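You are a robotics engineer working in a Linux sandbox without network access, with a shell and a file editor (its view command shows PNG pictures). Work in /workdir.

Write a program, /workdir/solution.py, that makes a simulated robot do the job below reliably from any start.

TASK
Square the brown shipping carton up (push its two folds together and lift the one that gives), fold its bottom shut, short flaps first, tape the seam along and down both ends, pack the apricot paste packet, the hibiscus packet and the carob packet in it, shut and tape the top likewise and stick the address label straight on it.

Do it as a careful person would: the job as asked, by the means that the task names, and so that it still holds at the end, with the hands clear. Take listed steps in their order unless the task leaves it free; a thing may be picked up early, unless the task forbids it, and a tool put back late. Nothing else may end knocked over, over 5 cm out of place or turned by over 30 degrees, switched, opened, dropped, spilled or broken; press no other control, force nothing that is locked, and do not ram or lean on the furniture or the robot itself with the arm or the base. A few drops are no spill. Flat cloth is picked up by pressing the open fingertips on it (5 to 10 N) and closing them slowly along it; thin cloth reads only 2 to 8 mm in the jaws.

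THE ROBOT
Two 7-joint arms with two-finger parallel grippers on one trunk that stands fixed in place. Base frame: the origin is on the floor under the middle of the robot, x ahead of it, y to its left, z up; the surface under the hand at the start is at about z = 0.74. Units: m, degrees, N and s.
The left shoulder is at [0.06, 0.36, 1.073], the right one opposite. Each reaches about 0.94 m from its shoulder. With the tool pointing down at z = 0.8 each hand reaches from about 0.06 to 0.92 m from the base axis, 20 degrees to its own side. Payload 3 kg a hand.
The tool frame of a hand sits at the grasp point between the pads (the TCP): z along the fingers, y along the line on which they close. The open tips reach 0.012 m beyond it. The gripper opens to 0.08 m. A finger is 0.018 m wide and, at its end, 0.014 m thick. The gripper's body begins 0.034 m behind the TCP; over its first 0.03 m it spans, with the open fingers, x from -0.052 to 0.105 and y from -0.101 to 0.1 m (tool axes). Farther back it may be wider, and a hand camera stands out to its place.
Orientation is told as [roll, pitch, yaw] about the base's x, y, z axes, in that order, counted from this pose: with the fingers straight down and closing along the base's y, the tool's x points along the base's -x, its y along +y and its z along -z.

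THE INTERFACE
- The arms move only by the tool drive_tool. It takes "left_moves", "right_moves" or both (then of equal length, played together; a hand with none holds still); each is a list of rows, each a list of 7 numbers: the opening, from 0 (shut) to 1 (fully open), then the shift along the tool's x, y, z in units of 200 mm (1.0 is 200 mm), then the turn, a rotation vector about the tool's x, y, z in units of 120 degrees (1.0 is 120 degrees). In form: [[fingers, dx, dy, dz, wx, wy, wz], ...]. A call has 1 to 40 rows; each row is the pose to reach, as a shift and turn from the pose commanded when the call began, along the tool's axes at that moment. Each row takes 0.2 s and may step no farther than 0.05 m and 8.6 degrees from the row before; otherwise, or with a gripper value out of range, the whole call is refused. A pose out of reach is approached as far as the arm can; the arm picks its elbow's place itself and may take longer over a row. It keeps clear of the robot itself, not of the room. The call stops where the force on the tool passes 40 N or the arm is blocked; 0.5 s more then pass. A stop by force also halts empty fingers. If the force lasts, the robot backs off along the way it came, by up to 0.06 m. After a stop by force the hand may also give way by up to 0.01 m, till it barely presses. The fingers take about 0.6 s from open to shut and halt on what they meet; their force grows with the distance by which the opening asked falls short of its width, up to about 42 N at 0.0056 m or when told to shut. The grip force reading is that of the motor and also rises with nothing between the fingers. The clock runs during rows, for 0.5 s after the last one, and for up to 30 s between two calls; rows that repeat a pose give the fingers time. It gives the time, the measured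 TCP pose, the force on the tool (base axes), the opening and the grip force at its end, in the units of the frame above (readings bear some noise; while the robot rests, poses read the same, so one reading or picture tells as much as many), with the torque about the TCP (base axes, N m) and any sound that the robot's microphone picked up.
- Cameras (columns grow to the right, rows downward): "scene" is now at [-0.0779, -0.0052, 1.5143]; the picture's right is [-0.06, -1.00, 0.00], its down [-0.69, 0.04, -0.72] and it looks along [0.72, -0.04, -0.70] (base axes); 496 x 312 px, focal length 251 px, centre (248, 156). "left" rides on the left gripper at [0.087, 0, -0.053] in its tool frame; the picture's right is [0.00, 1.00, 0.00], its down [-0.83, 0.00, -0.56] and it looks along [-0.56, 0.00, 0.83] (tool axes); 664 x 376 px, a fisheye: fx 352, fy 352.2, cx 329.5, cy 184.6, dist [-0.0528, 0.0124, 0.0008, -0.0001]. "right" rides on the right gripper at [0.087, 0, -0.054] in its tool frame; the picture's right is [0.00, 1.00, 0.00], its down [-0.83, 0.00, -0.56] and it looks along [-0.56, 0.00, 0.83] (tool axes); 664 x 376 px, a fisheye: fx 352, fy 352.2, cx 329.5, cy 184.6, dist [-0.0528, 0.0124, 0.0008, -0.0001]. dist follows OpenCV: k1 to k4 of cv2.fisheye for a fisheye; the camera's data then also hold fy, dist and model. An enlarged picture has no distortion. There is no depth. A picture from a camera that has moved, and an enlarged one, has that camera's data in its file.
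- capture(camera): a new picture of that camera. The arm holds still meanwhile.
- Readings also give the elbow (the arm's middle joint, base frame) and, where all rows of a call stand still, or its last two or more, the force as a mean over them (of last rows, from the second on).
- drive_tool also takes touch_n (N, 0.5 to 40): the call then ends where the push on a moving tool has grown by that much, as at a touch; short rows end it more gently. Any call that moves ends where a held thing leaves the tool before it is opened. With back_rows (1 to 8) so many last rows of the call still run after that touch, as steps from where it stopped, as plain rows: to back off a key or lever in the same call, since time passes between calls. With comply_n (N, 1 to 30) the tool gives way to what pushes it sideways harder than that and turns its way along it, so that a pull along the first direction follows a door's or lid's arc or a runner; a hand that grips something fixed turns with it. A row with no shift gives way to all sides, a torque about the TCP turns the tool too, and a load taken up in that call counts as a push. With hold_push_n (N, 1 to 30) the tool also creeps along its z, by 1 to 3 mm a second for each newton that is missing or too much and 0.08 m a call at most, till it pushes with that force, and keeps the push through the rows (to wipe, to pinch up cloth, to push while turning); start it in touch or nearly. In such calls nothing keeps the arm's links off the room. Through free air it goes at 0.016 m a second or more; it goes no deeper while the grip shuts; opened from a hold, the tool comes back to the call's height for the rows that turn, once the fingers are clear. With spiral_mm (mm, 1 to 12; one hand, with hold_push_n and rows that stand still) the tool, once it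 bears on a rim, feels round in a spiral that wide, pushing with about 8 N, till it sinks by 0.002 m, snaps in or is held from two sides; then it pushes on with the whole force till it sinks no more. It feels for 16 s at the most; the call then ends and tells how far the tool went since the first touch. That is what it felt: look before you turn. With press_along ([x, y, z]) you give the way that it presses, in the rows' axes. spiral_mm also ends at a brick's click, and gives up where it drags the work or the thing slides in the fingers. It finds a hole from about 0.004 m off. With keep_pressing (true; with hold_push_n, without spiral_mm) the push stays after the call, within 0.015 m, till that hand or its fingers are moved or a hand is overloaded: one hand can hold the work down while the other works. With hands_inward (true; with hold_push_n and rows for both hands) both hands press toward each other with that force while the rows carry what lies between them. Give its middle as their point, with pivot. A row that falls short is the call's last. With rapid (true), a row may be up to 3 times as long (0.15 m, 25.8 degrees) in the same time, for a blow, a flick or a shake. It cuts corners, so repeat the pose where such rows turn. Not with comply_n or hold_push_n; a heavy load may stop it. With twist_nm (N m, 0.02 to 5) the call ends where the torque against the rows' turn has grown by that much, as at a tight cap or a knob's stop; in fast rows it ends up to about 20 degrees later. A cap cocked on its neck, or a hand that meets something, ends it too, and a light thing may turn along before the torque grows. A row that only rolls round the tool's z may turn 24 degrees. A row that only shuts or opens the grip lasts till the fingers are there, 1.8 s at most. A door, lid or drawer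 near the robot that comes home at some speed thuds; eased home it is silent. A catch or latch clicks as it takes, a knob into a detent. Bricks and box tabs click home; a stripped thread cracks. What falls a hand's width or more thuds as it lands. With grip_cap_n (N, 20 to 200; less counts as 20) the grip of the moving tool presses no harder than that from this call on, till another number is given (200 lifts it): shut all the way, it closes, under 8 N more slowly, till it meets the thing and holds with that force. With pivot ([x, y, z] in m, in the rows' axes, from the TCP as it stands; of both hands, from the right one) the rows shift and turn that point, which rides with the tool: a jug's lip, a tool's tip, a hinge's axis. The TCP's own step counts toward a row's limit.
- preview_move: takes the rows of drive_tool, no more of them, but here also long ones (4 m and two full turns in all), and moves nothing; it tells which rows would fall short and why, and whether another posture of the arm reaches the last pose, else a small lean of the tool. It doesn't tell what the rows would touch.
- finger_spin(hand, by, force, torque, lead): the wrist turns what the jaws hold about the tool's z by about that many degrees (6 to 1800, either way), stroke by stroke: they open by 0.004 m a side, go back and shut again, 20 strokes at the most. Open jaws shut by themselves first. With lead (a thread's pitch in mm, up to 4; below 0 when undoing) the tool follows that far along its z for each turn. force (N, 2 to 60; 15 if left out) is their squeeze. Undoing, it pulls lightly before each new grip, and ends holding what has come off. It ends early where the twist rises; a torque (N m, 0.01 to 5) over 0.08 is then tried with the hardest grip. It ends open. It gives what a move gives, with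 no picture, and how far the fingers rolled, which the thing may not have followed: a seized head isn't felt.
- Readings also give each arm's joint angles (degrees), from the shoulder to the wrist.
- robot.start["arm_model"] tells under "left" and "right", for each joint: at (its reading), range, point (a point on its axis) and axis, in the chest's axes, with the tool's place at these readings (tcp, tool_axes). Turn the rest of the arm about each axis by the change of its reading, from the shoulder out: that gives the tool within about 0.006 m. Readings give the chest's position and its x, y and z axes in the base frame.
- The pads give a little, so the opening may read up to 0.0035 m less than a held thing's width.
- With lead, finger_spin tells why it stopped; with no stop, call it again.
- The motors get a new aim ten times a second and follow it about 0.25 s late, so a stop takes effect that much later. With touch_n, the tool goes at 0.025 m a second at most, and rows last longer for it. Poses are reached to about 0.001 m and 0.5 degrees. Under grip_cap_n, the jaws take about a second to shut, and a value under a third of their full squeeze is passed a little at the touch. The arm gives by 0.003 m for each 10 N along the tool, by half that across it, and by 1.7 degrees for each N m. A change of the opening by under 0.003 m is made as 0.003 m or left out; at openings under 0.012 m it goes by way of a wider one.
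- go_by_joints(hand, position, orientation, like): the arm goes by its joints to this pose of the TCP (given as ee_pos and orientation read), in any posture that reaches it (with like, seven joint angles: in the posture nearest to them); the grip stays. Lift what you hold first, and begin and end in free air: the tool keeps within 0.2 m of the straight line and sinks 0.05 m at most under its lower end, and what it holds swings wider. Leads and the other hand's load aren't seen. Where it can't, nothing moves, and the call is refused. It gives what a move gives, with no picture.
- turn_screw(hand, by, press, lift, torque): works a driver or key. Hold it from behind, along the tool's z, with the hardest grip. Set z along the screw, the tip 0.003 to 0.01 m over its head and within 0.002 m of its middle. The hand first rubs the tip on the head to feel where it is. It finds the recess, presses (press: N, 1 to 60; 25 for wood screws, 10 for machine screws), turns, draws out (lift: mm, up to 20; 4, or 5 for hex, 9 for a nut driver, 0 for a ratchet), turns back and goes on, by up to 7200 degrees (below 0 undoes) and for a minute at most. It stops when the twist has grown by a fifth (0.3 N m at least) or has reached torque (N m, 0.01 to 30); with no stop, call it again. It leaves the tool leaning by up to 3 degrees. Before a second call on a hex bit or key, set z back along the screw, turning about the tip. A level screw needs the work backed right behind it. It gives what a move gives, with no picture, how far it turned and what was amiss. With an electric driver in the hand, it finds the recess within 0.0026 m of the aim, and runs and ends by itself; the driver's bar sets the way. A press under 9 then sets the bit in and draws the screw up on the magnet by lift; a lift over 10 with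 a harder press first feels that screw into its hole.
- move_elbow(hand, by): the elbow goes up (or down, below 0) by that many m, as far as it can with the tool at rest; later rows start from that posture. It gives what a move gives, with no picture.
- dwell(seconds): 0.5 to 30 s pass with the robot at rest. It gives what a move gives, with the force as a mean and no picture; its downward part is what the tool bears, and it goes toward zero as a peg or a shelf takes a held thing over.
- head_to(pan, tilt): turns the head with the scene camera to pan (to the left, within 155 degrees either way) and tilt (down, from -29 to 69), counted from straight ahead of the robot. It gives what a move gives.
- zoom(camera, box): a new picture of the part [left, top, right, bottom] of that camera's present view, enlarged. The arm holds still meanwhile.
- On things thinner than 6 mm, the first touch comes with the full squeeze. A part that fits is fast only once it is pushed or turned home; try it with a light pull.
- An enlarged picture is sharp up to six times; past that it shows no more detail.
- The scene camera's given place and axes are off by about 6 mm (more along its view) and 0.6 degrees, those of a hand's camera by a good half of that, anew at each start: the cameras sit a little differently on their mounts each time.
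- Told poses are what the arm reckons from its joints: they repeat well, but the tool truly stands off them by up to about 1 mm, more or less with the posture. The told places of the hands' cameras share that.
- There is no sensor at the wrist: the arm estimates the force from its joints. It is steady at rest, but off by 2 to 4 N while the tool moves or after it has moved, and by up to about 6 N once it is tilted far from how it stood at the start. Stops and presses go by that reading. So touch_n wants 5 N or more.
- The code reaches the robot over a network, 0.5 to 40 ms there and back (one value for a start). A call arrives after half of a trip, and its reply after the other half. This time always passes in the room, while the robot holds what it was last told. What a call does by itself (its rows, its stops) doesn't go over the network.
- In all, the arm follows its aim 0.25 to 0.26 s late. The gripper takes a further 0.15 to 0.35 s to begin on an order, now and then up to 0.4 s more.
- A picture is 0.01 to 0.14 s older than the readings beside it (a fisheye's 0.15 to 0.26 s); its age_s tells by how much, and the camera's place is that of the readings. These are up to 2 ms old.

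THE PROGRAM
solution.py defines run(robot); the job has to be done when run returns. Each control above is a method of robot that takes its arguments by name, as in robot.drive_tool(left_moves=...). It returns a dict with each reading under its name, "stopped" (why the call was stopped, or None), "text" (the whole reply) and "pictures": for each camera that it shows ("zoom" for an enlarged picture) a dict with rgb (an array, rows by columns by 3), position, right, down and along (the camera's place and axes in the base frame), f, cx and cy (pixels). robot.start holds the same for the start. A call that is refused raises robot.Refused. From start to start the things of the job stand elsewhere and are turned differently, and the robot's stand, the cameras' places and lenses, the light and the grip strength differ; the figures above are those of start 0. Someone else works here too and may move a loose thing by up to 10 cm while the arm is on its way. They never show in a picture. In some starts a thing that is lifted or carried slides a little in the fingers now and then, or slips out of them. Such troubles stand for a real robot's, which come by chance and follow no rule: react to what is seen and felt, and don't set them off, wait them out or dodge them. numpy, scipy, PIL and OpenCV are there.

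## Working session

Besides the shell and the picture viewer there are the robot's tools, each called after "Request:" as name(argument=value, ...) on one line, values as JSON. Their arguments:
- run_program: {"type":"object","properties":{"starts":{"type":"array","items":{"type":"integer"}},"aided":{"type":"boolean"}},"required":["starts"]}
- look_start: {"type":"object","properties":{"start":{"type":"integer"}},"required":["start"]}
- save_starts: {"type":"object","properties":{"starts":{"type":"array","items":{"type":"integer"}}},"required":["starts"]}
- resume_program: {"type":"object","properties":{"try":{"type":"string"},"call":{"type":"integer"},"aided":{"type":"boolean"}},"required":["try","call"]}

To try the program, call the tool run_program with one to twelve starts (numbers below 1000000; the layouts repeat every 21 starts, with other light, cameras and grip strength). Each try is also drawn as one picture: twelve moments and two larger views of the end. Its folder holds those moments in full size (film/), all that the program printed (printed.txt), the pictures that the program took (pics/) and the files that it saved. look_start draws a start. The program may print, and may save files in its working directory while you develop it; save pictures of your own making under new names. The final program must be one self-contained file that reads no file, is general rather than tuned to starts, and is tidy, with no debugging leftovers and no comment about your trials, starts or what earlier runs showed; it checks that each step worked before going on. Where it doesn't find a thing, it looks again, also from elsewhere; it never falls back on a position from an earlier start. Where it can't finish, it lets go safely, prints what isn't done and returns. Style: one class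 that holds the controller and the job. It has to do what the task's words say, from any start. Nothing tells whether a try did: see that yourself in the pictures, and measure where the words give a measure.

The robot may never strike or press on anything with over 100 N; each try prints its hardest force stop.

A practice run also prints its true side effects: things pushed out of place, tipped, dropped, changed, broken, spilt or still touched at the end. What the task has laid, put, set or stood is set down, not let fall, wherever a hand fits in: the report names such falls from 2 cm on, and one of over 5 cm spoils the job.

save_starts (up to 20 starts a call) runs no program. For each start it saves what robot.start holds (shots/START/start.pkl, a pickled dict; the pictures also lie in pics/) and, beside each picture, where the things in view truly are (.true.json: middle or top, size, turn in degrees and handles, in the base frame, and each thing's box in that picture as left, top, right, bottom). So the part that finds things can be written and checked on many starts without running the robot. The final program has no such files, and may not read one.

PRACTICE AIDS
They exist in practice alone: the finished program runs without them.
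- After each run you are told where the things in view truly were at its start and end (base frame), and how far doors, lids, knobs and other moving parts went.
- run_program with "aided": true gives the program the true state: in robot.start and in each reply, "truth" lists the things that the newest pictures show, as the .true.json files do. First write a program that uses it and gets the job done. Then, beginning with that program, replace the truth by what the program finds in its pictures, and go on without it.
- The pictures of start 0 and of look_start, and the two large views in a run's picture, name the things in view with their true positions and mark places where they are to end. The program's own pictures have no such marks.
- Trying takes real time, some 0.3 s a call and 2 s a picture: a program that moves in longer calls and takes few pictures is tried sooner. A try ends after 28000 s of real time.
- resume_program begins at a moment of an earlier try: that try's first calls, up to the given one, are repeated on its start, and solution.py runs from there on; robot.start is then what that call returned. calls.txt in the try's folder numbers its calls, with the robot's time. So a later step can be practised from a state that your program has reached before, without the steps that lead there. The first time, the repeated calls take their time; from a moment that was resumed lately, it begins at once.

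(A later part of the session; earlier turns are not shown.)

```bash
cd /workdir; ls runs | tail -12; cat tmp/p1.txt | cut -c1-220; for r in runs/070_*; do echo == $r; grep -a "HELD\|NOTE" $r/log.txt | cut -c1-200 | head -30; done
```

```text
068_start16
069_start10
069_start11
069_start12
069_start13
069_start14
069_start8
070_start10
070_start12
070_start14
070_start4
070_start5
0 flat (0.694 -0.032 -85)0+0+1+0 -> (0.687 -0.052 -86)0+0+0+0 1 B (0.673 -0.025 90)0+0+0+0+0 P (0.674 -0.028 90)0+0+0+0+0+0 D (0.675 -0.113 35)1+7+0+5+0+0+3 route 0.0 67s 1s
1 flat (0.680 0.391 55)0+0+134+245 -> (0.623 0.317 -94)3+0+0+2 -1 B (0.587 0.339 88)1+0+0+0+2 P (0.637 0.302 99)1+0+0+0+0+1 D (0.650 0.228 37)9+8+2+11+2+33+2 route 0.0 63s 3s
2 flat (0.754 -0.067 -89)0+0+70+29 -> (0.652 -0.089 -120)1+2+2+3 -1 B (0.670 -0.023 103)0+0+0+2+2 P (0.652 -0.117 79)2+0+0+0+0+0 D (0.678 -0.059 37)0+9+0+8+1+1+16 route 0.0 78s 1s
4 flat (0.611 0.386 -45)0+0+112+53 -> (0.610 0.349 -127)1+0+0+3 1 B (0.630 0.308 90)1+0+0+1+2 P (0.643 0.318 90)0+0+0+0+0+1 D (0.477 0.384 -4)31+6+3+3+0+1+2 route 0.0 179s 11s
5 flat (0.745 -0.093 -84)0+0+58+23 -> (0.761 -0.021 -73)1+0+0+1 1 B (0.729 -0.007 90)0+0+0+1+1 P (0.757 -0.054 90)1+0+0+0+0+0 D (0.706 -0.070 39)4+7+0+5+3+32+4 route 0.0 159s 2s
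9 flat (0.676 -0.056 -103)0+9+62+3 -> (0.662 -0.040 -119)0+0+0+1 -1 B (0.660 -0.007 89)0+0+0+1+2 P (0.651 -0.072 82)1+0+0+0+0+0 D (0.667 -0.060 40)1+8+0+8+1+2+16 route 7.4 98s 2s
10 flat (0.734 -0.176 -79)0+4+82+33 -> (0.784 -0.110 -88)1+0+0+0 1 B (0.674 -0.095 93)0+0+0+0+2 P (0.655 -0.156 80)1+0+0+0+0+0 D (0.677 -0.121 35)1+7+0+5+0+1+3 route 2.7 74s 1s
== runs/070_start10
#39 t80 work.attempt.trial.take dr | L[890 312 778] F[-2 -2 -2] T[0.03 0.22 -0.22] o23.4 q[-4 70 10 58 17 35 -107] || lw=2 HELD red t[-42 16 20]g32 tilt15/20
#40 t83 work.attempt.trial.take dr | L[890 312 866] F[1 -2 -5] T[0.37 0.37 -0.11] o21.9 q[-7 57 13 72 19 26 -111] || lw=2 HELD red t[-41 17 20]g33 tilt28/28
#41 t84 work.attempt.trial.shoot.shoot.wait dw || lw=2 HELD red t[-42 17 20]g33 tilt28/28
#43 t87 work.attempt.trial.rise dr | L[869 313 1201] F[0 -3 -7] T[0.53 0.10 0.09] o21.9 q[-4 35 7 60 16 58 -99] ||  C[721 -107 742] y-79 t0 HELD red t[-41 18 20]g34 tilt28/28
#44 t89 work.attempt.trial.swing_to go | L[776 91 1264] F[2 -3 -7] T[0.11 0.43 -0.16] o21.9 q[9 17 8 85 58 43 -59] ||  C[721 -107 742] y-79 t0 HELD red t[-41 18 21]g33 tilt44/44
#45 t91 work.attempt.trial.swing_to go | L[643 9 1257] F[2 -4 -6] T[-0.19 0.46 0.00] o21.9 q[20 -0 10 111 102 28 -19] ||  C[721 -107 742] y-79 t0 HELD red t[-41 18 21]g33 tilt78/78
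#46 t94 work.attempt.trial.swing_to go | L[469 11 1155] F[-0 -2 -8] T[-0.20 -0.04 0.03] o21.9 q[42 -18 1 137 144 13 22] ||  C[721 -107 742] y-79 t0 HELD red t[-41 17 21]g33 tilt90/90
#47 t98 work.attempt.trial dr | L[466 -262 1033] F[-0 -2 -8] T[-0.27 0.02 0.08] o21.9 q[-59 -64 105 100 158 18 57] || lw=2 C[721 -107 742] y-79 t0 HELD red t[-41 18 21]g33 tilt90/90
#48 t99 work.attempt.trial.shoot.shoot.wait dw || lw=2 C[721 -107 742] y-79 t0 HELD red t[-41 18 20]g33 tilt90/90
#51 t101 work.attempt.trial.put_back.approach.rise dr | L[468 -262 1200] F[1 -3 -8] T[-0.22 -0.03 0.03] o21.9 q[-61 -40 111 94 124 3 68] ||  HELD red t[-42 17 20]g34 tilt90/90
#52 t101 work.attempt.trial.put_back.approach dr | L[468 -262 1200] F[1 -2 -7] T[-0.13 0.05 -0.07] o21.9 q[-61 -40 111 93 124 3 68] ||  HELD red t[-41 18 20]g33 tilt90/90
#53 t104 work.attempt.trial.put_back.approach.swing_to go | L[530 -81 1594] F[-0 -2 -8] T[-0.56 0.12 0.02] o21.9 q[-36 -13 71 82 89 21 12] ||  HELD red t[-42 17 21]g33 tilt95/94
#54 t107 work.attempt.trial.put_back.approach.swing_to go | L[742 169 1533] F[1 -3 -9] T[-0.59 0.00 0.20] o21.9 q[-17 10 32 71 59 41 -46] ||  HELD red t[-42 18 20]g33 tilt65/65
#55 t109 work.attempt.trial.put_back.approach.swing_to go | L[870 313 1200] F[0 -2 -4] T[0.47 0.24 0.10] o21.9 q[3 35 -5 60 24 59 -102] ||  HELD red t[-42 18 20]g33 tilt28/28
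#56 t112 work.attempt.trial.put_back.approach dr | L[888 308 867] F[0 -3 -6] T[0.56 0.13 -0.04] o21.9 q[1 55 2 72 34 28 -118] || lw=2 HELD red t[-42 17 21]g33 tilt28/28
#57 t114 work.attempt.trial.put_back dr | L[887 306 780] F[1 -2 -3] T[-0.32 0.35 0.05] o21.9 q[1 68 2 58 30 37 -113] || lw=2 HELD red t[-41 17 20]g33 tilt20/20
#77 t146 work.attempt.trial.take dr | L[888 289 778] F[1 -2 -1] T[0.03 0.28 -0.24] o22.1 q[-4 73 12 51 10 43 -100] || lw=2 HELD red t[-26 17 14]g33 tilt14/15
#78 t149 work.attempt.trial.take dr | L[888 289 867] F[2 -3 -6] T[0.37 0.33 -0.10] o21.9 q[-5 58 13 69 14 32 -104] || lw=2 HELD red t[-26 17 15]g33 tilt23/23
#79 t150 work.attempt.trial.shoot.shoot.wait dw || lw=2 HELD red t[-26 17 15]g33 tilt23/23
#81 t153 work.attempt.trial.rise dr | L[848 293 1199] F[1 -4 -6] T[0.57 0.23 0.03] o21.9 q[-7 33 13 62 11 62 -94] ||  C[721 -107 742] y-79 t0 HELD red t[-26 18 15]g33 tilt23/23
#82 t155 work.attempt.trial.swing_to go | L[753 66 1259] F[2 -2 -9] T[0.03 0.35 -0.32] o21.9 q[9 16 10 87 55 46 -55] ||  C[721 -107 742] y-79 t0 HELD red t[-26 18 15]g33 tilt42/42
#83 t157 work.attempt.trial.swing_to go | L[630 -6 1258] F[2 -2 -8] T[-0.31 0.24 -0.18] o21.9 q[21 -1 10 111 100 30 -17] ||  C[721 -107 742] y-79 t0 HELD red t[-26 17 16]g33 tilt78/78
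#84 t160 work.attempt.trial.swing_to go | L[470 10 1154] F[2 -1 -6] T[-0.10 0.20 -0.12] o21.9 q[43 -18 0 137 144 14 22] ||  C[721 -107 742] y-79 t0 HELD red t[-25 17 15]g33 tilt89/90
#85 t164 work.attempt.trial dr | L[468 -262 1034] F[-1 -2 -7] T[-0.25 0.07 0.12] o21.9 q[-59 -65 105 100 158 17 58] || lw=2 C[721 -107 742] y-79 t0 HELD red t[-26 18 14]g33 tilt89/90
#86 t165 work.attempt.trial.shoot.shoot.wait dw || lw=2 C[721 -107 742] y-79 t0 HELD red t[-25 18 15]g33 tilt89/90
#89 t166 work.attempt.trial.put_back.approach.rise dr | L[470 -261 1201] F[2 -3 -7] T[-0.28 0.07 -0.02] o21.9 q[-62 -39 112 94 122 3 69] ||  HELD red t[-26 18 15]g33 tilt89/90
#90 t167 work.attempt.trial.put_back.approach dr | L[470 -261 1201] F[1 -3 -8] T[-0.23 0.03 0.10] o21.9 q[-62 -39 112 93 122 3 69] ||  HELD red t[-25 18 15]g33 tilt89/90
#91 t170 work.attempt.trial.put_back.approach.swing_to go | L[533 -79 1594] F[-1 -1 -8] T[-0.54 0.04 0.05] o21.9 q[-37 -12 71 82 88 21 12] ||  HELD red t[-26 17 15]g33 tilt94/94
#92 t172 work.attempt.trial.put_back.approach.swing_to go | L[743 170 1532] F[-0 -2 -8] T[-0.31 0.15 0.18] o21.9 q[-19 11 34 70 58 41 -45] ||  HELD red t[-26 17 15]g33 tilt65/64
#93 t175 work.attempt.trial.put_back.approach.swing_to go | L[870 312 1199] F[-1 -4 -6] T[0.43 0.22 0.28] o21.9 q[2 35 -3 60 23 59 -101] ||  HELD red t[-26 18 15]g33 tilt28/28
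== runs/070_start12
#40 t79 work.attempt.trial.take dr | L[872 422 776] F[-1 1 1] T[-0.10 0.03 -0.15] o24.8 q[-13 70 10 55 11 46 -96] || lw=2 HELD red t[-28 16 19]g22 tilt1/10
#41 t82 work.attempt.trial.take dr | L[872 422 866] F[-1 1 -6] T[-0.06 -0.02 0.03] o21.9 q[-13 55 10 72 15 36 -99] || lw=2 HELD red t[-27 17 18]g22 tilt18/18
#42 t83 work.attempt.trial.shoot.shoot.wait dw || lw=2 HELD red t[-27 18 17]g22 tilt18/18
#44 t86 work.attempt.trial.rise dr | L[851 420 1200] F[-1 2 -4] T[0.14 0.07 0.07] o21.9 q[-13 38 10 52 10 71 -88] ||  C[715 -7 742] y-110 t0 HELD red t[-27 18 18]g22 tilt18/18
#45 t88 work.attempt.trial.swing_to go | L[810 175 1277] F[-1 2 -4] T[-0.03 0.18 0.24] o21.9 q[4 22 4 74 48 55 -66] ||  C[715 -7 742] y-110 t0 HELD red t[-25 17 20]g22 tilt31/36
#46 t89 work.attempt.trial.swing_to go | L[721 61 1322] F[-1 2 -4] T[0.06 0.44 0.20] o21.9 q[19 7 1 96 86 40 -44] ||  C[715 -7 742] y-110 t0 HELD red t[-25 16 20]g22 tilt64/67
#47 t91 work.attempt.trial.swing_to go | L[610 38 1279] F[-2 3 -3] T[0.12 0.23 0.08] o21.9 q[35 -9 -5 118 124 25 -21] ||  C[715 -7 742] y-110 t0 HELD red t[-24 17 21]g22 tilt93/91
#48 t93 work.attempt.trial.swing_to go | L[445 36 1154] F[-1 2 -5] T[0.02 0.15 0.17] o21.9 q[53 -24 -11 140 160 9 3] ||  C[715 -7 742] y-110 t0 HELD red t[-25 17 21]g22 tilt95/90
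#49 t97 work.attempt.trial dr | L[460 -235 1032] F[-2 1 -4] T[0.06 0.30 0.26] o21.9 q[-54 -69 102 105 157 16 65] || rw=2 C[715 -7 742] y-110 t0 HELD red t[-25 18 20]g22 tilt94/90
#50 t98 work.attempt.trial.shoot.shoot.wait dw || rw=2 C[715 -7 742] y-110 t0 HELD red t[-25 17 20]g22 tilt94/90
#53 t100 work.attempt.trial.put_back.approach.rise dr | L[462 -235 1200] F[-2 2 -4] T[0.04 0.03 0.18] o21.9 q[-55 -42 105 99 123 2 72] ||  HELD red t[-25 17 21]g21 tilt94/90
#54 t100 work.attempt.trial.put_back.approach dr | L[462 -234 1199] F[-2 2 -4] T[0.08 0.07 0.20] o21.9 q[-55 -42 104 99 123 3 72] ||  HELD red t[-26 18 20]g22 tilt94/90
#55 t103 work.attempt.trial.put_back.approach.swing_to go | L[536 -75 1590] F[-3 2 -4] T[0.03 0.41 0.39] o21.9 q[-36 -13 69 83 85 24 19] ||  HELD red t[-24 18 21]g22 tilt93/93
#56 t106 work.attempt.trial.put_back.approach.swing_to go | L[741 206 1538] F[-2 1 -4] T[0.01 0.33 0.36] o21.9 q[-25 12 37 67 52 49 -36] ||  HELD red t[-25 17 20]g22 tilt57/61
#58 t109 work.attempt.trial.put_back.approach.swing_to dr | L[854 421 1202] F[-1 -0 -4] T[0.22 -0.08 0.18] o21.9 q[-18 40 20 50 3 71 -85] ||  HELD red t[-26 17 19]g22 tilt19/18
#59 t112 work.attempt.trial.put_back.approach dr | L[876 424 868] F[-1 2 -4] T[-0.11 0.07 0.15] o21.9 q[-19 57 18 71 3 35 -93] || lw=2 HELD red t[-25 17 20]g22 tilt19/18
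#60 t114 work.attempt.trial.put_back dr | L[876 425 781] F[-0 2 -1] T[-0.52 -0.05 0.16] o21.9 q[-17 71 17 54 3 45 -92] || lw=2 HELD red t[-28 17 18]g23 tilt10/10
#74 t139 work.attempt.trial.take dr | L[874 422 776] F[-1 1 1] T[-0.14 0.01 0.04] o24.8 q[-12 70 9 54 12 45 -94] || lw=2 HELD red t[-27 16 18]g22 tilt1/10
#75 t142 work.attempt.trial.take dr | L[874 422 866] F[-2 0 -4] T[0.16 -0.09 0.11] o21.9 q[-12 55 8 71 15 35 -96] || lw=2 HELD red t[-26 18 17]g22 tilt18/18
#76 t143 work.attempt.trial.shoot.shoot.wait dw || lw=2 HELD red t[-26 17 18]g22 tilt18/18
#78 t145 work.attempt.trial.rise dr | L[853 419 1199] F[-2 0 -4] T[0.23 -0.22 0.17] o21.9 q[-12 38 8 52 10 71 -86] ||  C[715 -7 742] y-110 t0 HELD red t[-26 17 18]g22 tilt18/18
#79 t147 work.attempt.trial.swing_to go | L[812 176 1276] F[-1 2 -6] T[-0.07 0.20 0.18] o21.9 q[4 22 4 74 48 55 -64] ||  C[715 -7 742] y-110 t0 HELD red t[-25 17 20]g22 tilt31/36
#80 t149 work.attempt.trial.swing_to go | L[722 64 1323] F[-2 3 -4] T[-0.04 0.38 0.29] o21.9 q[20 7 -1 96 86 40 -43] ||  C[715 -7 742] y-110 t0 HELD red t[-25 17 20]g22 tilt65/67
#81 t151 work.attempt.trial.swing_to go | L[612 38 1279] F[-2 2 -4] T[0.20 0.44 0.22] o21.9 q[35 -8 -5 118 124 24 -21] ||  C[715 -7 742] y-110 t0 HELD red t[-23 17 20]g22 tilt93/91
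#82 t152 work.attempt.trial.swing_to go | L[445 36 1154] F[-2 2 -5] T[0.10 0.05 0.02] o21.9 q[54 -24 -12 140 160 9 3] ||  C[715 -7 742] y-110 t0 HELD red t[-24 17 20]g22 tilt95/90
#83 t156 work.attempt.trial dr | L[463 -234 1032] F[-2 2 -4] T[-0.03 0.12 0.25] o21.9 q[-54 -70 101 105 156 17 66] || rw=2 C[715 -7 742] y-110 t0 HELD red t[-24 18 20]g22 tilt94/90
#84 t157 work.attempt.trial.shoot.shoot.wait dw || rw=2 C[715 -7 742] y-110 t0 HELD red t[-24 18 20]g22 tilt94/90
#87 t159 work.attempt.trial.put_back.approach.rise dr | L[464 -234 1200] F[-2 2 -4] T[-0.03 0.08 0.19] o21.9 q[-55 -43 104 99 123 3 73] ||  HELD red t[-25 18 20]g22 tilt94/90
#88 t160 work.attempt.trial.put_back.approach dr | L[464 -235 1200] F[-3 1 -5] T[-0.02 0.08 0.31] o21.9 q[-55 -43 104 99 123 3 73] ||  HELD red t[-24 18 20]g22 tilt94/90
#89 t163 work.attempt.trial.put_back.approach.swing_to go | L[532 -75 1593] F[-3 3 -4] T[0.06 0.54 0.24] o21.9 q[-36 -14 68 83 85 25 19] ||  HELD red t[-23 18 20]g22 tilt93/93
== runs/070_start14
#40 t83 work.attempt.trial.take dr | L[863 431 777] F[1 1 1] T[-0.26 0.06 -0.06] o24.7 q[-13 70 9 54 14 50 -107] || lw=2 C[697 92 742] y-78 t0 HELD red t[-30 15 20]g22 tilt1/10
#41 t86 work.attempt.trial.take dr | L[863 431 866] F[0 0 -4] T[0.20 0.04 -0.03] o22.0 q[-14 55 10 71 18 41 -112] || lw=2 C[697 92 742] y-78 t0 HELD red t[-28 17 21]g22 tilt18/18
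#42 t87 work.attempt.trial.shoot.shoot.wait dw || lw=2 C[697 92 742] y-78 t0 HELD red t[-28 17 21]g22 tilt18/18
#44 t89 work.attempt.trial.rise dr | L[823 426 1200] F[1 0 -3] T[0.22 0.15 0.06] o22.0 q[-16 32 11 60 15 72 -100] ||  C[697 92 742] y-78 t0 HELD red t[-29 17 20]g22 tilt18/18
#45 t91 work.attempt.trial.swing_to go | L[795 344 1248] F[0 1 -4] T[-0.09 0.14 -0.07] o21.9 q[8 17 -2 80 -27 58 -89] ||  C[697 92 742] y-78 t0 HELD red t[-29 17 21]g22 tilt54/51
#46 t93 work.attempt.trial.swing_to go | L[739 234 1317] F[-1 3 -4] T[-0.23 0.05 -0.28] o21.9 q[26 2 -9 100 -68 44 -79] ||  C[697 92 742] y-78 t0 HELD red t[-29 16 21]g22 tilt88/84
#47 t95 work.attempt.trial.swing_to go | L[631 110 1288] F[1 1 -4] T[0.04 -0.04 0.03] o21.9 q[53 -13 -27 120 -109 28 -68] ||  C[697 92 742] y-78 t0 HELD red t[-29 16 22]g22 tilt102/98
#48 t96 work.attempt.trial.swing_to go | L[453 23 1154] F[0 0 -2] T[0.13 0.00 0.04] o21.9 q[80 -28 -42 140 -152 13 -55] ||  C[697 92 742] y-78 t0 HELD red t[-29 17 20]g21 tilt94/90
#49 t100 work.attempt.trial dr | L[501 -244 1033] F[1 1 -4] T[-0.03 -0.08 0.00] o21.9 q[82 29 -32 100 -138 18 -47] ||  C[697 92 742] y-78 t0 HELD red t[-29 17 21]g22 tilt94/90
#50 t102 work.attempt.trial.shoot.shoot.wait dw ||  C[697 92 742] y-78 t0 HELD red t[-29 17 21]g22 tilt93/90
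#53 t103 work.attempt.trial.put_back.approach.rise dr | L[501 -244 1201] F[0 1 -4] T[-0.09 -0.07 -0.19] o22.0 q[90 19 -46 96 -104 6 -86] ||  HELD red t[-29 16 21]g22 tilt93/90
#54 t104 work.attempt.trial.put_back.approach dr | L[502 -244 1201] F[1 1 -4] T[-0.05 -0.04 -0.16] o22.0 q[90 19 -46 96 -104 6 -86] ||  HELD red t[-29 17 21]g22 tilt93/90
#55 t107 work.attempt.trial.put_back.approach.swing_to go | L[748 -44 1255] F[1 2 -3] T[-0.13 -0.03 -0.17] o22.0 q[55 24 -27 83 -64 29 -92] ||  HELD red t[-29 17 21]g22 tilt92/88
#56 t108 work.attempt.trial.put_back.approach.swing_to go | L[843 234 1212] F[-0 1 -2] T[-0.13 -0.03 -0.04] o22.0 q[22 28 -12 72 -23 50 -96] ||  HELD red t[-28 17 21]g22 tilt58/55
#57 t110 work.attempt.trial.put_back.approach.swing_to go | L[823 426 1199] F[1 1 -4] T[0.17 -0.02 0.01] o22.0 q[-12 33 4 59 18 74 -102] ||  HELD red t[-28 17 21]g22 tilt18/18
#58 t113 work.attempt.trial.put_back.approach dr | L[865 429 868] F[0 0 -5] T[0.14 0.10 0.02] o22.0 q[-13 55 8 70 21 41 -113] || lw=2 HELD red t[-28 17 21]g22 tilt19/18
#59 t115 work.attempt.trial.put_back dr | L[865 429 782] F[0 1 -0] T[-0.18 0.04 0.11] o22.0 q[-12 69 6 54 18 50 -109] || lw=2 HELD red t[-29 17 19]g22 tilt10/10
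#73 t144 work.attempt.trial.take dr | L[864 427 776] F[1 1 0] T[-0.09 0.13 0.01] o24.5 q[-13 70 9 54 14 50 -106] || lw=2 HELD red t[-29 15 19]g22 tilt2/10
#74 t147 work.attempt.trial.take dr | L[864 427 866] F[-0 0 -4] T[0.17 0.01 -0.04] o22.0 q[-14 55 9 71 18 40 -110] || lw=2 HELD red t[-28 17 19]g22 tilt18/18
#75 t148 work.attempt.trial.shoot.shoot.wait dw || lw=2 HELD red t[-28 18 19]g22 tilt18/18
#77 t151 work.attempt.trial.rise dr | L[824 424 1201] F[1 2 -4] T[0.03 0.12 -0.18] o22.0 q[-15 32 10 60 14 72 -99] ||  C[697 92 742] y-78 t0 HELD red t[-28 17 19]g21 tilt18/18
#78 t153 work.attempt.trial.swing_to go | L[796 344 1252] F[0 3 -4] T[-0.14 0.09 -0.16] o22.0 q[8 17 -3 79 -27 58 -88] ||  C[697 92 742] y-78 t0 HELD red t[-28 17 19]g22 tilt53/51
#79 t155 work.attempt.trial.swing_to go | L[739 233 1318] F[-1 2 -3] T[-0.21 0.15 -0.04] o21.9 q[27 2 -11 100 -68 43 -78] ||  C[697 92 742] y-78 t0 HELD red t[-28 17 19]g22 tilt86/84
#80 t156 work.attempt.trial.swing_to go | L[632 108 1288] F[0 2 -3] T[-0.04 0.18 0.11] o22.0 q[54 -13 -27 120 -109 27 -68] ||  C[697 92 742] y-78 t0 HELD red t[-29 16 19]g22 tilt99/97
#81 t158 work.attempt.trial.swing_to go | L[453 23 1154] F[1 1 -3] T[0.02 -0.13 0.05] o22.0 q[80 -28 -42 140 -152 13 -55] ||  C[697 92 742] y-78 t0 HELD red t[-29 17 19]g22 tilt92/90
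#82 t163 work.attempt.trial dr | L[500 -245 1032] F[-0 2 -4] T[-0.09 -0.06 0.03] o22.0 q[82 29 -32 100 -138 18 -47] ||  C[697 92 742] y-78 t0 HELD red t[-29 17 19]g22 tilt91/90
#83 t164 work.attempt.trial.shoot.shoot.wait dw ||  C[697 92 742] y-78 t0 HELD red t[-29 17 19]g22 tilt91/90
#86 t166 work.attempt.trial.put_back.approach.rise dr | L[501 -245 1199] F[0 1 -3] T[-0.06 -0.07 -0.10] o22.0 q[90 19 -45 96 -103 6 -86] ||  HELD red t[-29 17 19]g22 tilt91/90
#87 t167 work.attempt.trial.put_back.approach dr | L[501 -245 1199] F[1 1 -3] T[-0.06 -0.06 -0.13] o22.0 q[90 19 -45 96 -103 6 -86] ||  HELD red t[-29 17 19]g22 tilt91/90
#88 t169 work.attempt.trial.put_back.approach.swing_to go | L[747 -44 1251] F[-0 1 -4] T[-0.09 -0.19 0.03] o22.0 q[55 24 -27 84 -64 29 -91] ||  HELD red t[-28 17 19]g22 tilt89/88
== runs/070_start4
#38 t81 work.attempt.trial.take dr | L[432 845 776] F[-1 -1 1] T[0.10 0.35 0.01] o24.1 q[-66 38 11 114 35 28 -148] || lw=2 C[562 435 742] y-45 t0 HELD red t[-27 16 16]g25 tilt8/14
#39 t84 work.attempt.trial.take dr | L[432 845 865] F[1 -0 -4] T[0.54 0.32 0.17] o21.9 q[-72 26 18 120 42 28 -155] || lw=2 C[562 435 742] y-45 t0 HELD red t[-27 18 15]g25 tilt23/23
#40 t85 work.attempt.trial.shoot.shoot.wait dw || lw=2 C[562 435 742] y-45 t0 HELD red t[-27 17 15]g25 tilt23/23
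#42 t87 work.attempt.trial.rise dr | L[420 830 1199] F[0 -0 -7] T[0.36 0.31 0.15] o21.9 q[-71 -2 11 107 30 66 -131] ||  C[562 435 742] y-45 t0 HELD red t[-26 17 15]g25 tilt23/23
#43 t90 work.attempt.trial.swing_to go | L[448 699 1154] F[1 -2 -5] T[0.25 0.68 0.09] o21.9 q[-68 4 12 105 36 96 -48] ||  C[562 435 742] y-45 t0 HELD red t[-26 18 16]g25 tilt43/43
#44 t93 work.attempt.trial.swing_to go | L[432 585 1155] F[-0 -2 -5] T[0.38 0.36 -0.15] o21.9 q[-75 10 25 107 42 122 32] || lw=2 C[562 435 742] y-45 t0 HELD red t[-27 17 15]g24 tilt90/90
#45 t97 work.attempt.trial dr | L[255 378 1034] F[-1 -2 -6] T[0.27 0.43 0.13] o21.9 q[-74 -31 22 165 44 115 -6] || lw=2 C[562 435 742] y-45 t0 HELD red t[-27 17 15]g25 tilt90/90
#46 t98 work.attempt.trial.shoot.shoot.wait dw || lw=2 C[562 435 742] y-45 t0 HELD red t[-27 17 16]g25 tilt90/90
#49 t100 work.attempt.trial.put_back.approach.rise dr | L[256 379 1201] F[-1 -2 -6] T[0.30 0.29 0.05] o21.9 q[-75 -45 13 150 48 140 12] ||  HELD red t[-27 18 15]g25 tilt90/90
#50 t100 work.attempt.trial.put_back.approach dr | L[256 379 1201] F[1 -2 -5] T[0.35 0.31 -0.07] o21.9 q[-75 -45 13 150 48 140 12] ||  HELD red t[-26 17 15]g25 tilt90/90
#51 t103 work.attempt.trial.put_back.approach.swing_to go | L[354 592 1199] F[-0 -2 -6] T[0.30 0.29 0.12] o21.9 q[-84 -23 22 124 38 107 -56] ||  HELD red t[-27 17 15]g25 tilt40/40
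#52 t105 work.attempt.trial.put_back.approach.swing_to go | L[421 830 1200] F[-0 -0 -6] T[0.43 0.10 0.11] o21.9 q[-94 -3 34 107 31 66 -132] ||  HELD red t[-26 17 16]g25 tilt23/23
#53 t108 work.attempt.trial.put_back.approach dr | L[433 844 866] F[1 -1 -6] T[0.46 0.30 0.23] o21.9 q[-89 30 34 122 27 23 -145] || lw=2 HELD red t[-26 17 16]g25 tilt23/23
#54 t111 work.attempt.trial.put_back dr | L[433 843 780] F[0 0 -5] T[0.27 0.39 0.03] o21.9 q[-80 40 25 116 19 24 -138] || lw=2 HELD red t[-27 18 15]g25 tilt15/15
#66 t135 work.attempt.trial.take dr | L[443 842 778] F[-2 -0 1] T[0.17 0.22 0.02] o24.8 q[-44 38 -10 113 65 32 -166] || lw=2 C[562 435 742] y-45 t0 HELD red t[-39 14 21]g25 tilt11/20
#67 t138 work.attempt.trial.take dr | L[444 842 866] F[2 1 -6] T[0.39 0.38 0.09] o21.9 q[-45 26 -9 119 68 32 -171] || lw=2 C[562 435 742] y-45 t0 HELD red t[-38 17 21]g26 tilt28/28
#68 t139 work.attempt.trial.shoot.shoot.wait dw || lw=2 C[562 435 742] y-45 t0 HELD red t[-38 17 21]g25 tilt28/28
#70 t142 work.attempt.trial.rise dr | L[430 828 1200] F[2 2 -5] T[0.21 0.40 0.15] o21.9 q[-42 -5 -16 112 32 58 -131] ||  C[562 435 742] y-45 t0 HELD red t[-38 17 21]g25 tilt28/28
#71 t144 work.attempt.trial.swing_to go | L[457 696 1154] F[0 -0 -5] T[0.25 0.63 -0.06] o21.9 q[-56 3 1 106 37 93 -47] ||  C[562 435 742] y-45 t0 HELD red t[-38 18 21]g25 tilt41/41
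#72 t147 work.attempt.trial.swing_to go | L[432 586 1154] F[-1 -1 -6] T[0.21 0.41 0.03] o21.9 q[-76 10 26 107 42 121 32] || lw=2 C[562 435 742] y-45 t0 HELD red t[-38 17 20]g25 tilt90/90
#73 t151 work.attempt.trial dr | L[253 378 1034] F[-0 -2 -6] T[0.28 0.52 0.12] o21.9 q[-75 -31 22 165 43 115 -5] || lw=2 C[562 435 742] y-45 t0 HELD red t[-38 17 20]g25 tilt90/90
#74 t152 work.attempt.trial.shoot.shoot.wait dw || lw=2 C[562 435 742] y-45 t0 HELD red t[-38 17 20]g25 tilt90/90
#77 t154 work.attempt.trial.put_back.approach.rise dr | L[255 378 1203] F[-0 -2 -6] T[0.24 0.40 -0.02] o21.9 q[-76 -45 14 150 47 140 12] ||  HELD red t[-38 18 21]g25 tilt90/90
#78 t154 work.attempt.trial.put_back.approach dr | L[255 378 1202] F[-1 -2 -6] T[0.27 0.35 0.08] o21.9 q[-76 -45 14 150 47 140 12] ||  HELD red t[-38 18 21]g25 tilt90/90
#79 t157 work.attempt.trial.put_back.approach.swing_to go | L[354 592 1200] F[0 -1 -6] T[0.02 0.37 0.05] o21.9 q[-84 -23 22 124 38 107 -56] ||  HELD red t[-37 18 21]g25 tilt40/40
#80 t159 work.attempt.trial.put_back.approach.swing_to go | L[421 830 1200] F[-1 -1 -4] T[0.50 0.21 0.09] o21.9 q[-96 -3 35 108 31 66 -132] ||  HELD red t[-37 17 21]g25 tilt23/23
#81 t162 work.attempt.trial.put_back.approach dr | L[434 843 867] F[-1 -2 -4] T[0.67 0.23 0.36] o21.9 q[-89 30 35 122 27 23 -145] || lw=2 HELD red t[-37 18 22]g25 tilt23/23
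#82 t164 work.attempt.trial.put_back dr | L[434 843 781] F[-0 0 -1] T[-0.07 0.15 0.24] o21.9 q[-80 40 25 115 20 25 -138] || lw=2 HELD red t[-38 17 20]g25 tilt15/15
== runs/070_start5
#39 t80 work.attempt.trial.take dr | L[893 291 778] F[-2 1 6] T[0.20 0.11 -0.15] o22.3 q[-4 74 14 49 7 43 -96] || lw=2 C[738 -23 742] y-84 t0 HELD red t[-27 16 15]g37 tilt13/15
#40 t83 work.attempt.trial.take dr | L[892 291 866] F[-2 1 -2] T[0.44 0.01 -0.12] o21.9 q[-6 58 14 68 11 32 -99] || lw=2 C[738 -23 742] y-84 t0 HELD red t[-27 17 15]g38 tilt23/23
#41 t84 work.attempt.trial.shoot.shoot.wait dw || lw=2 C[738 -23 742] y-84 t0 HELD red t[-27 17 15]g36 tilt23/23
#43 t87 work.attempt.trial.rise dr | L[852 296 1200] F[-1 -1 -2] T[0.60 -0.03 0.02] o21.9 q[-8 34 15 61 8 62 -90] ||  C[738 -23 742] y-84 t0 HELD red t[-27 17 15]g37 tilt23/23
#44 t89 work.attempt.trial.swing_to go | L[761 83 1260] F[-1 3 -1] T[0.66 0.31 -0.07] o21.9 q[8 16 10 86 52 45 -52] ||  C[738 -23 742] y-84 t0 HELD red t[-27 18 15]g36 tilt41/40
#45 t91 work.attempt.trial.swing_to go | L[647 31 1261] F[-2 2 0] T[0.98 0.21 0.04] o21.9 q[18 -2 9 112 98 30 -16] ||  C[738 -23 742] y-84 t0 HELD red t[-26 18 15]g36 tilt77/77
#46 t94 work.attempt.trial.swing_to go | L[497 56 1155] F[-4 3 -2] T[0.85 -0.11 0.08] o21.9 q[46 -19 -8 137 143 13 20] ||  C[738 -23 742] y-84 t0 HELD red t[-27 18 15]g37 tilt89/90
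#47 t98 work.attempt.trial dr | L[515 -216 1032] F[-4 2 -2] T[0.68 -0.19 0.16] o21.9 q[-62 -63 105 102 159 19 55] || lw=2 C[738 -23 742] y-84 t0 HELD red t[-27 17 15]g37 tilt89/90
#48 t99 work.attempt.trial.shoot.shoot.wait dw || lw=2 C[738 -23 742] y-84 t0 HELD red t[-27 18 15]g38 tilt89/90
#51 t101 work.attempt.trial.put_back.approach.rise dr | L[516 -216 1200] F[-4 3 -3] T[0.69 -0.16 0.01] o21.9 q[-64 -38 109 96 125 4 66] ||  HELD red t[-28 18 15]g37 tilt89/90
#52 t102 work.attempt.trial.put_back.approach dr | L[516 -215 1201] F[-4 3 -3] T[0.58 -0.20 0.10] o21.9 q[-64 -38 109 96 125 4 66] ||  HELD red t[-27 18 15]g37 tilt89/90
#53 t104 work.attempt.trial.put_back.approach.swing_to go | L[550 -90 1555] F[-5 2 -2] T[0.89 0.11 0.40] o21.9 q[-44 -12 78 84 84 22 14] ||  HELD red t[-26 18 15]g37 tilt90/90
#54 t107 work.attempt.trial.put_back.approach.swing_to go | L[721 129 1522] F[-3 2 -0] T[0.81 -0.02 0.13] o21.9 q[-28 10 49 72 46 42 -37] ||  HELD red t[-26 17 15]g37 tilt59/59
#55 t109 work.attempt.trial.put_back.approach.swing_to go | L[853 295 1200] F[-3 1 -2] T[0.46 -0.12 0.00] o21.9 q[-8 34 15 61 8 62 -90] ||  HELD red t[-27 18 15]g37 tilt23/23
#56 t112 work.attempt.trial.put_back.approach dr | L[892 290 866] F[-2 -1 -1] T[0.59 0.09 0.03] o21.9 q[-7 58 16 68 8 31 -98] || lw=2 HELD red t[-27 17 16]g37 tilt23/23
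#57 t115 work.attempt.trial.put_back dr | L[891 290 780] F[-2 -1 -0] T[0.41 -0.08 0.09] o21.9 q[-5 73 14 51 7 42 -96] || lw=2 HELD red t[-27 17 16]g37 tilt15/15
#71 t143 work.attempt.trial.take dr | L[904 280 779] F[-4 0 5] T[0.29 -0.13 -0.01] o22.8 q[-1 79 10 39 10 46 -93] || lw=2 C[738 -23 742] y-84 t0 HELD red t[-26 16 16]g37 tilt11/15
#72 t146 work.attempt.trial.take dr | L[904 281 866] F[-2 -1 -3] T[0.68 -0.06 -0.02] o21.9 q[-2 61 9 63 14 33 -98] || lw=2 C[738 -23 742] y-84 t0 HELD red t[-26 17 16]g37 tilt23/23
#73 t147 work.attempt.trial.shoot.shoot.wait dw || lw=2 C[738 -23 742] y-84 t0 HELD red t[-26 17 16]g36 tilt23/23
#75 t150 work.attempt.trial.rise dr | L[863 284 1199] F[-0 1 -5] T[0.43 0.00 -0.02] o21.9 q[-3 36 10 56 10 63 -88] ||  C[738 -23 742] y-84 t0 HELD red t[-26 17 15]g38 tilt23/23
#76 t152 work.attempt.trial.swing_to go | L[771 78 1265] F[-1 2 -2] T[0.68 0.16 -0.05] o21.9 q[10 18 7 83 53 46 -51] ||  C[738 -23 742] y-84 t0 HELD red t[-25 18 16]g37 tilt43/41
#77 t154 work.attempt.trial.swing_to go | L[654 30 1266] F[-4 2 -2] T[0.94 0.05 0.21] o21.9 q[19 -1 8 110 99 30 -16] ||  C[738 -23 742] y-84 t0 HELD red t[-26 18 15]g37 tilt78/78
#78 t157 work.attempt.trial.swing_to go | L[497 56 1154] F[-3 3 -1] T[0.78 -0.08 0.09] o21.9 q[46 -19 -9 137 143 13 20] ||  C[738 -23 742] y-84 t0 HELD red t[-26 18 15]g37 tilt88/90
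#79 t161 work.attempt.trial dr | L[515 -216 1033] F[-3 5 -1] T[0.79 0.01 -0.04] o21.9 q[-62 -64 105 102 159 19 55] || lw=2 C[738 -23 742] y-84 t0 HELD red t[-26 17 15]g37 tilt88/90
#80 t162 work.attempt.trial.shoot.shoot.wait dw || lw=2 C[738 -23 742] y-84 t0 HELD red t[-26 17 16]g37 tilt88/90
#83 t164 work.attempt.trial.put_back.approach.rise dr | L[516 -216 1200] F[-3 3 -2] T[0.70 -0.03 -0.03] o21.9 q[-64 -39 109 96 126 5 66] ||  HELD red t[-26 18 15]g37 tilt88/90
#84 t164 work.attempt.trial.put_back.approach dr | L[515 -215 1201] F[-4 3 -1] T[0.76 -0.05 -0.03] o21.9 q[-64 -39 109 96 126 5 66] ||  HELD red t[-26 17 16]g37 tilt88/90
#85 t167 work.attempt.trial.put_back.approach.swing_to go | L[548 -91 1556] F[-3 3 -1] T[0.95 0.06 0.16] o21.9 q[-45 -15 77 84 87 24 14] ||  HELD red t[-25 18 16]g38 tilt90/90
#86 t169 work.attempt.trial.put_back.approach.swing_to go | L[719 130 1522] F[-4 4 -3] T[0.70 -0.05 0.05] o21.9 q[-27 10 47 73 48 42 -38] ||  HELD red t[-26 18 16]g37 tilt61/59
#87 t172 work.attempt.trial.put_back.approach.swing_to go | L[853 294 1200] F[-2 -1 -2] T[0.59 0.07 0.13] o21.9 q[-8 34 15 61 8 62 -90] ||  HELD red t[-26 17 16]g37 tilt23/23
```

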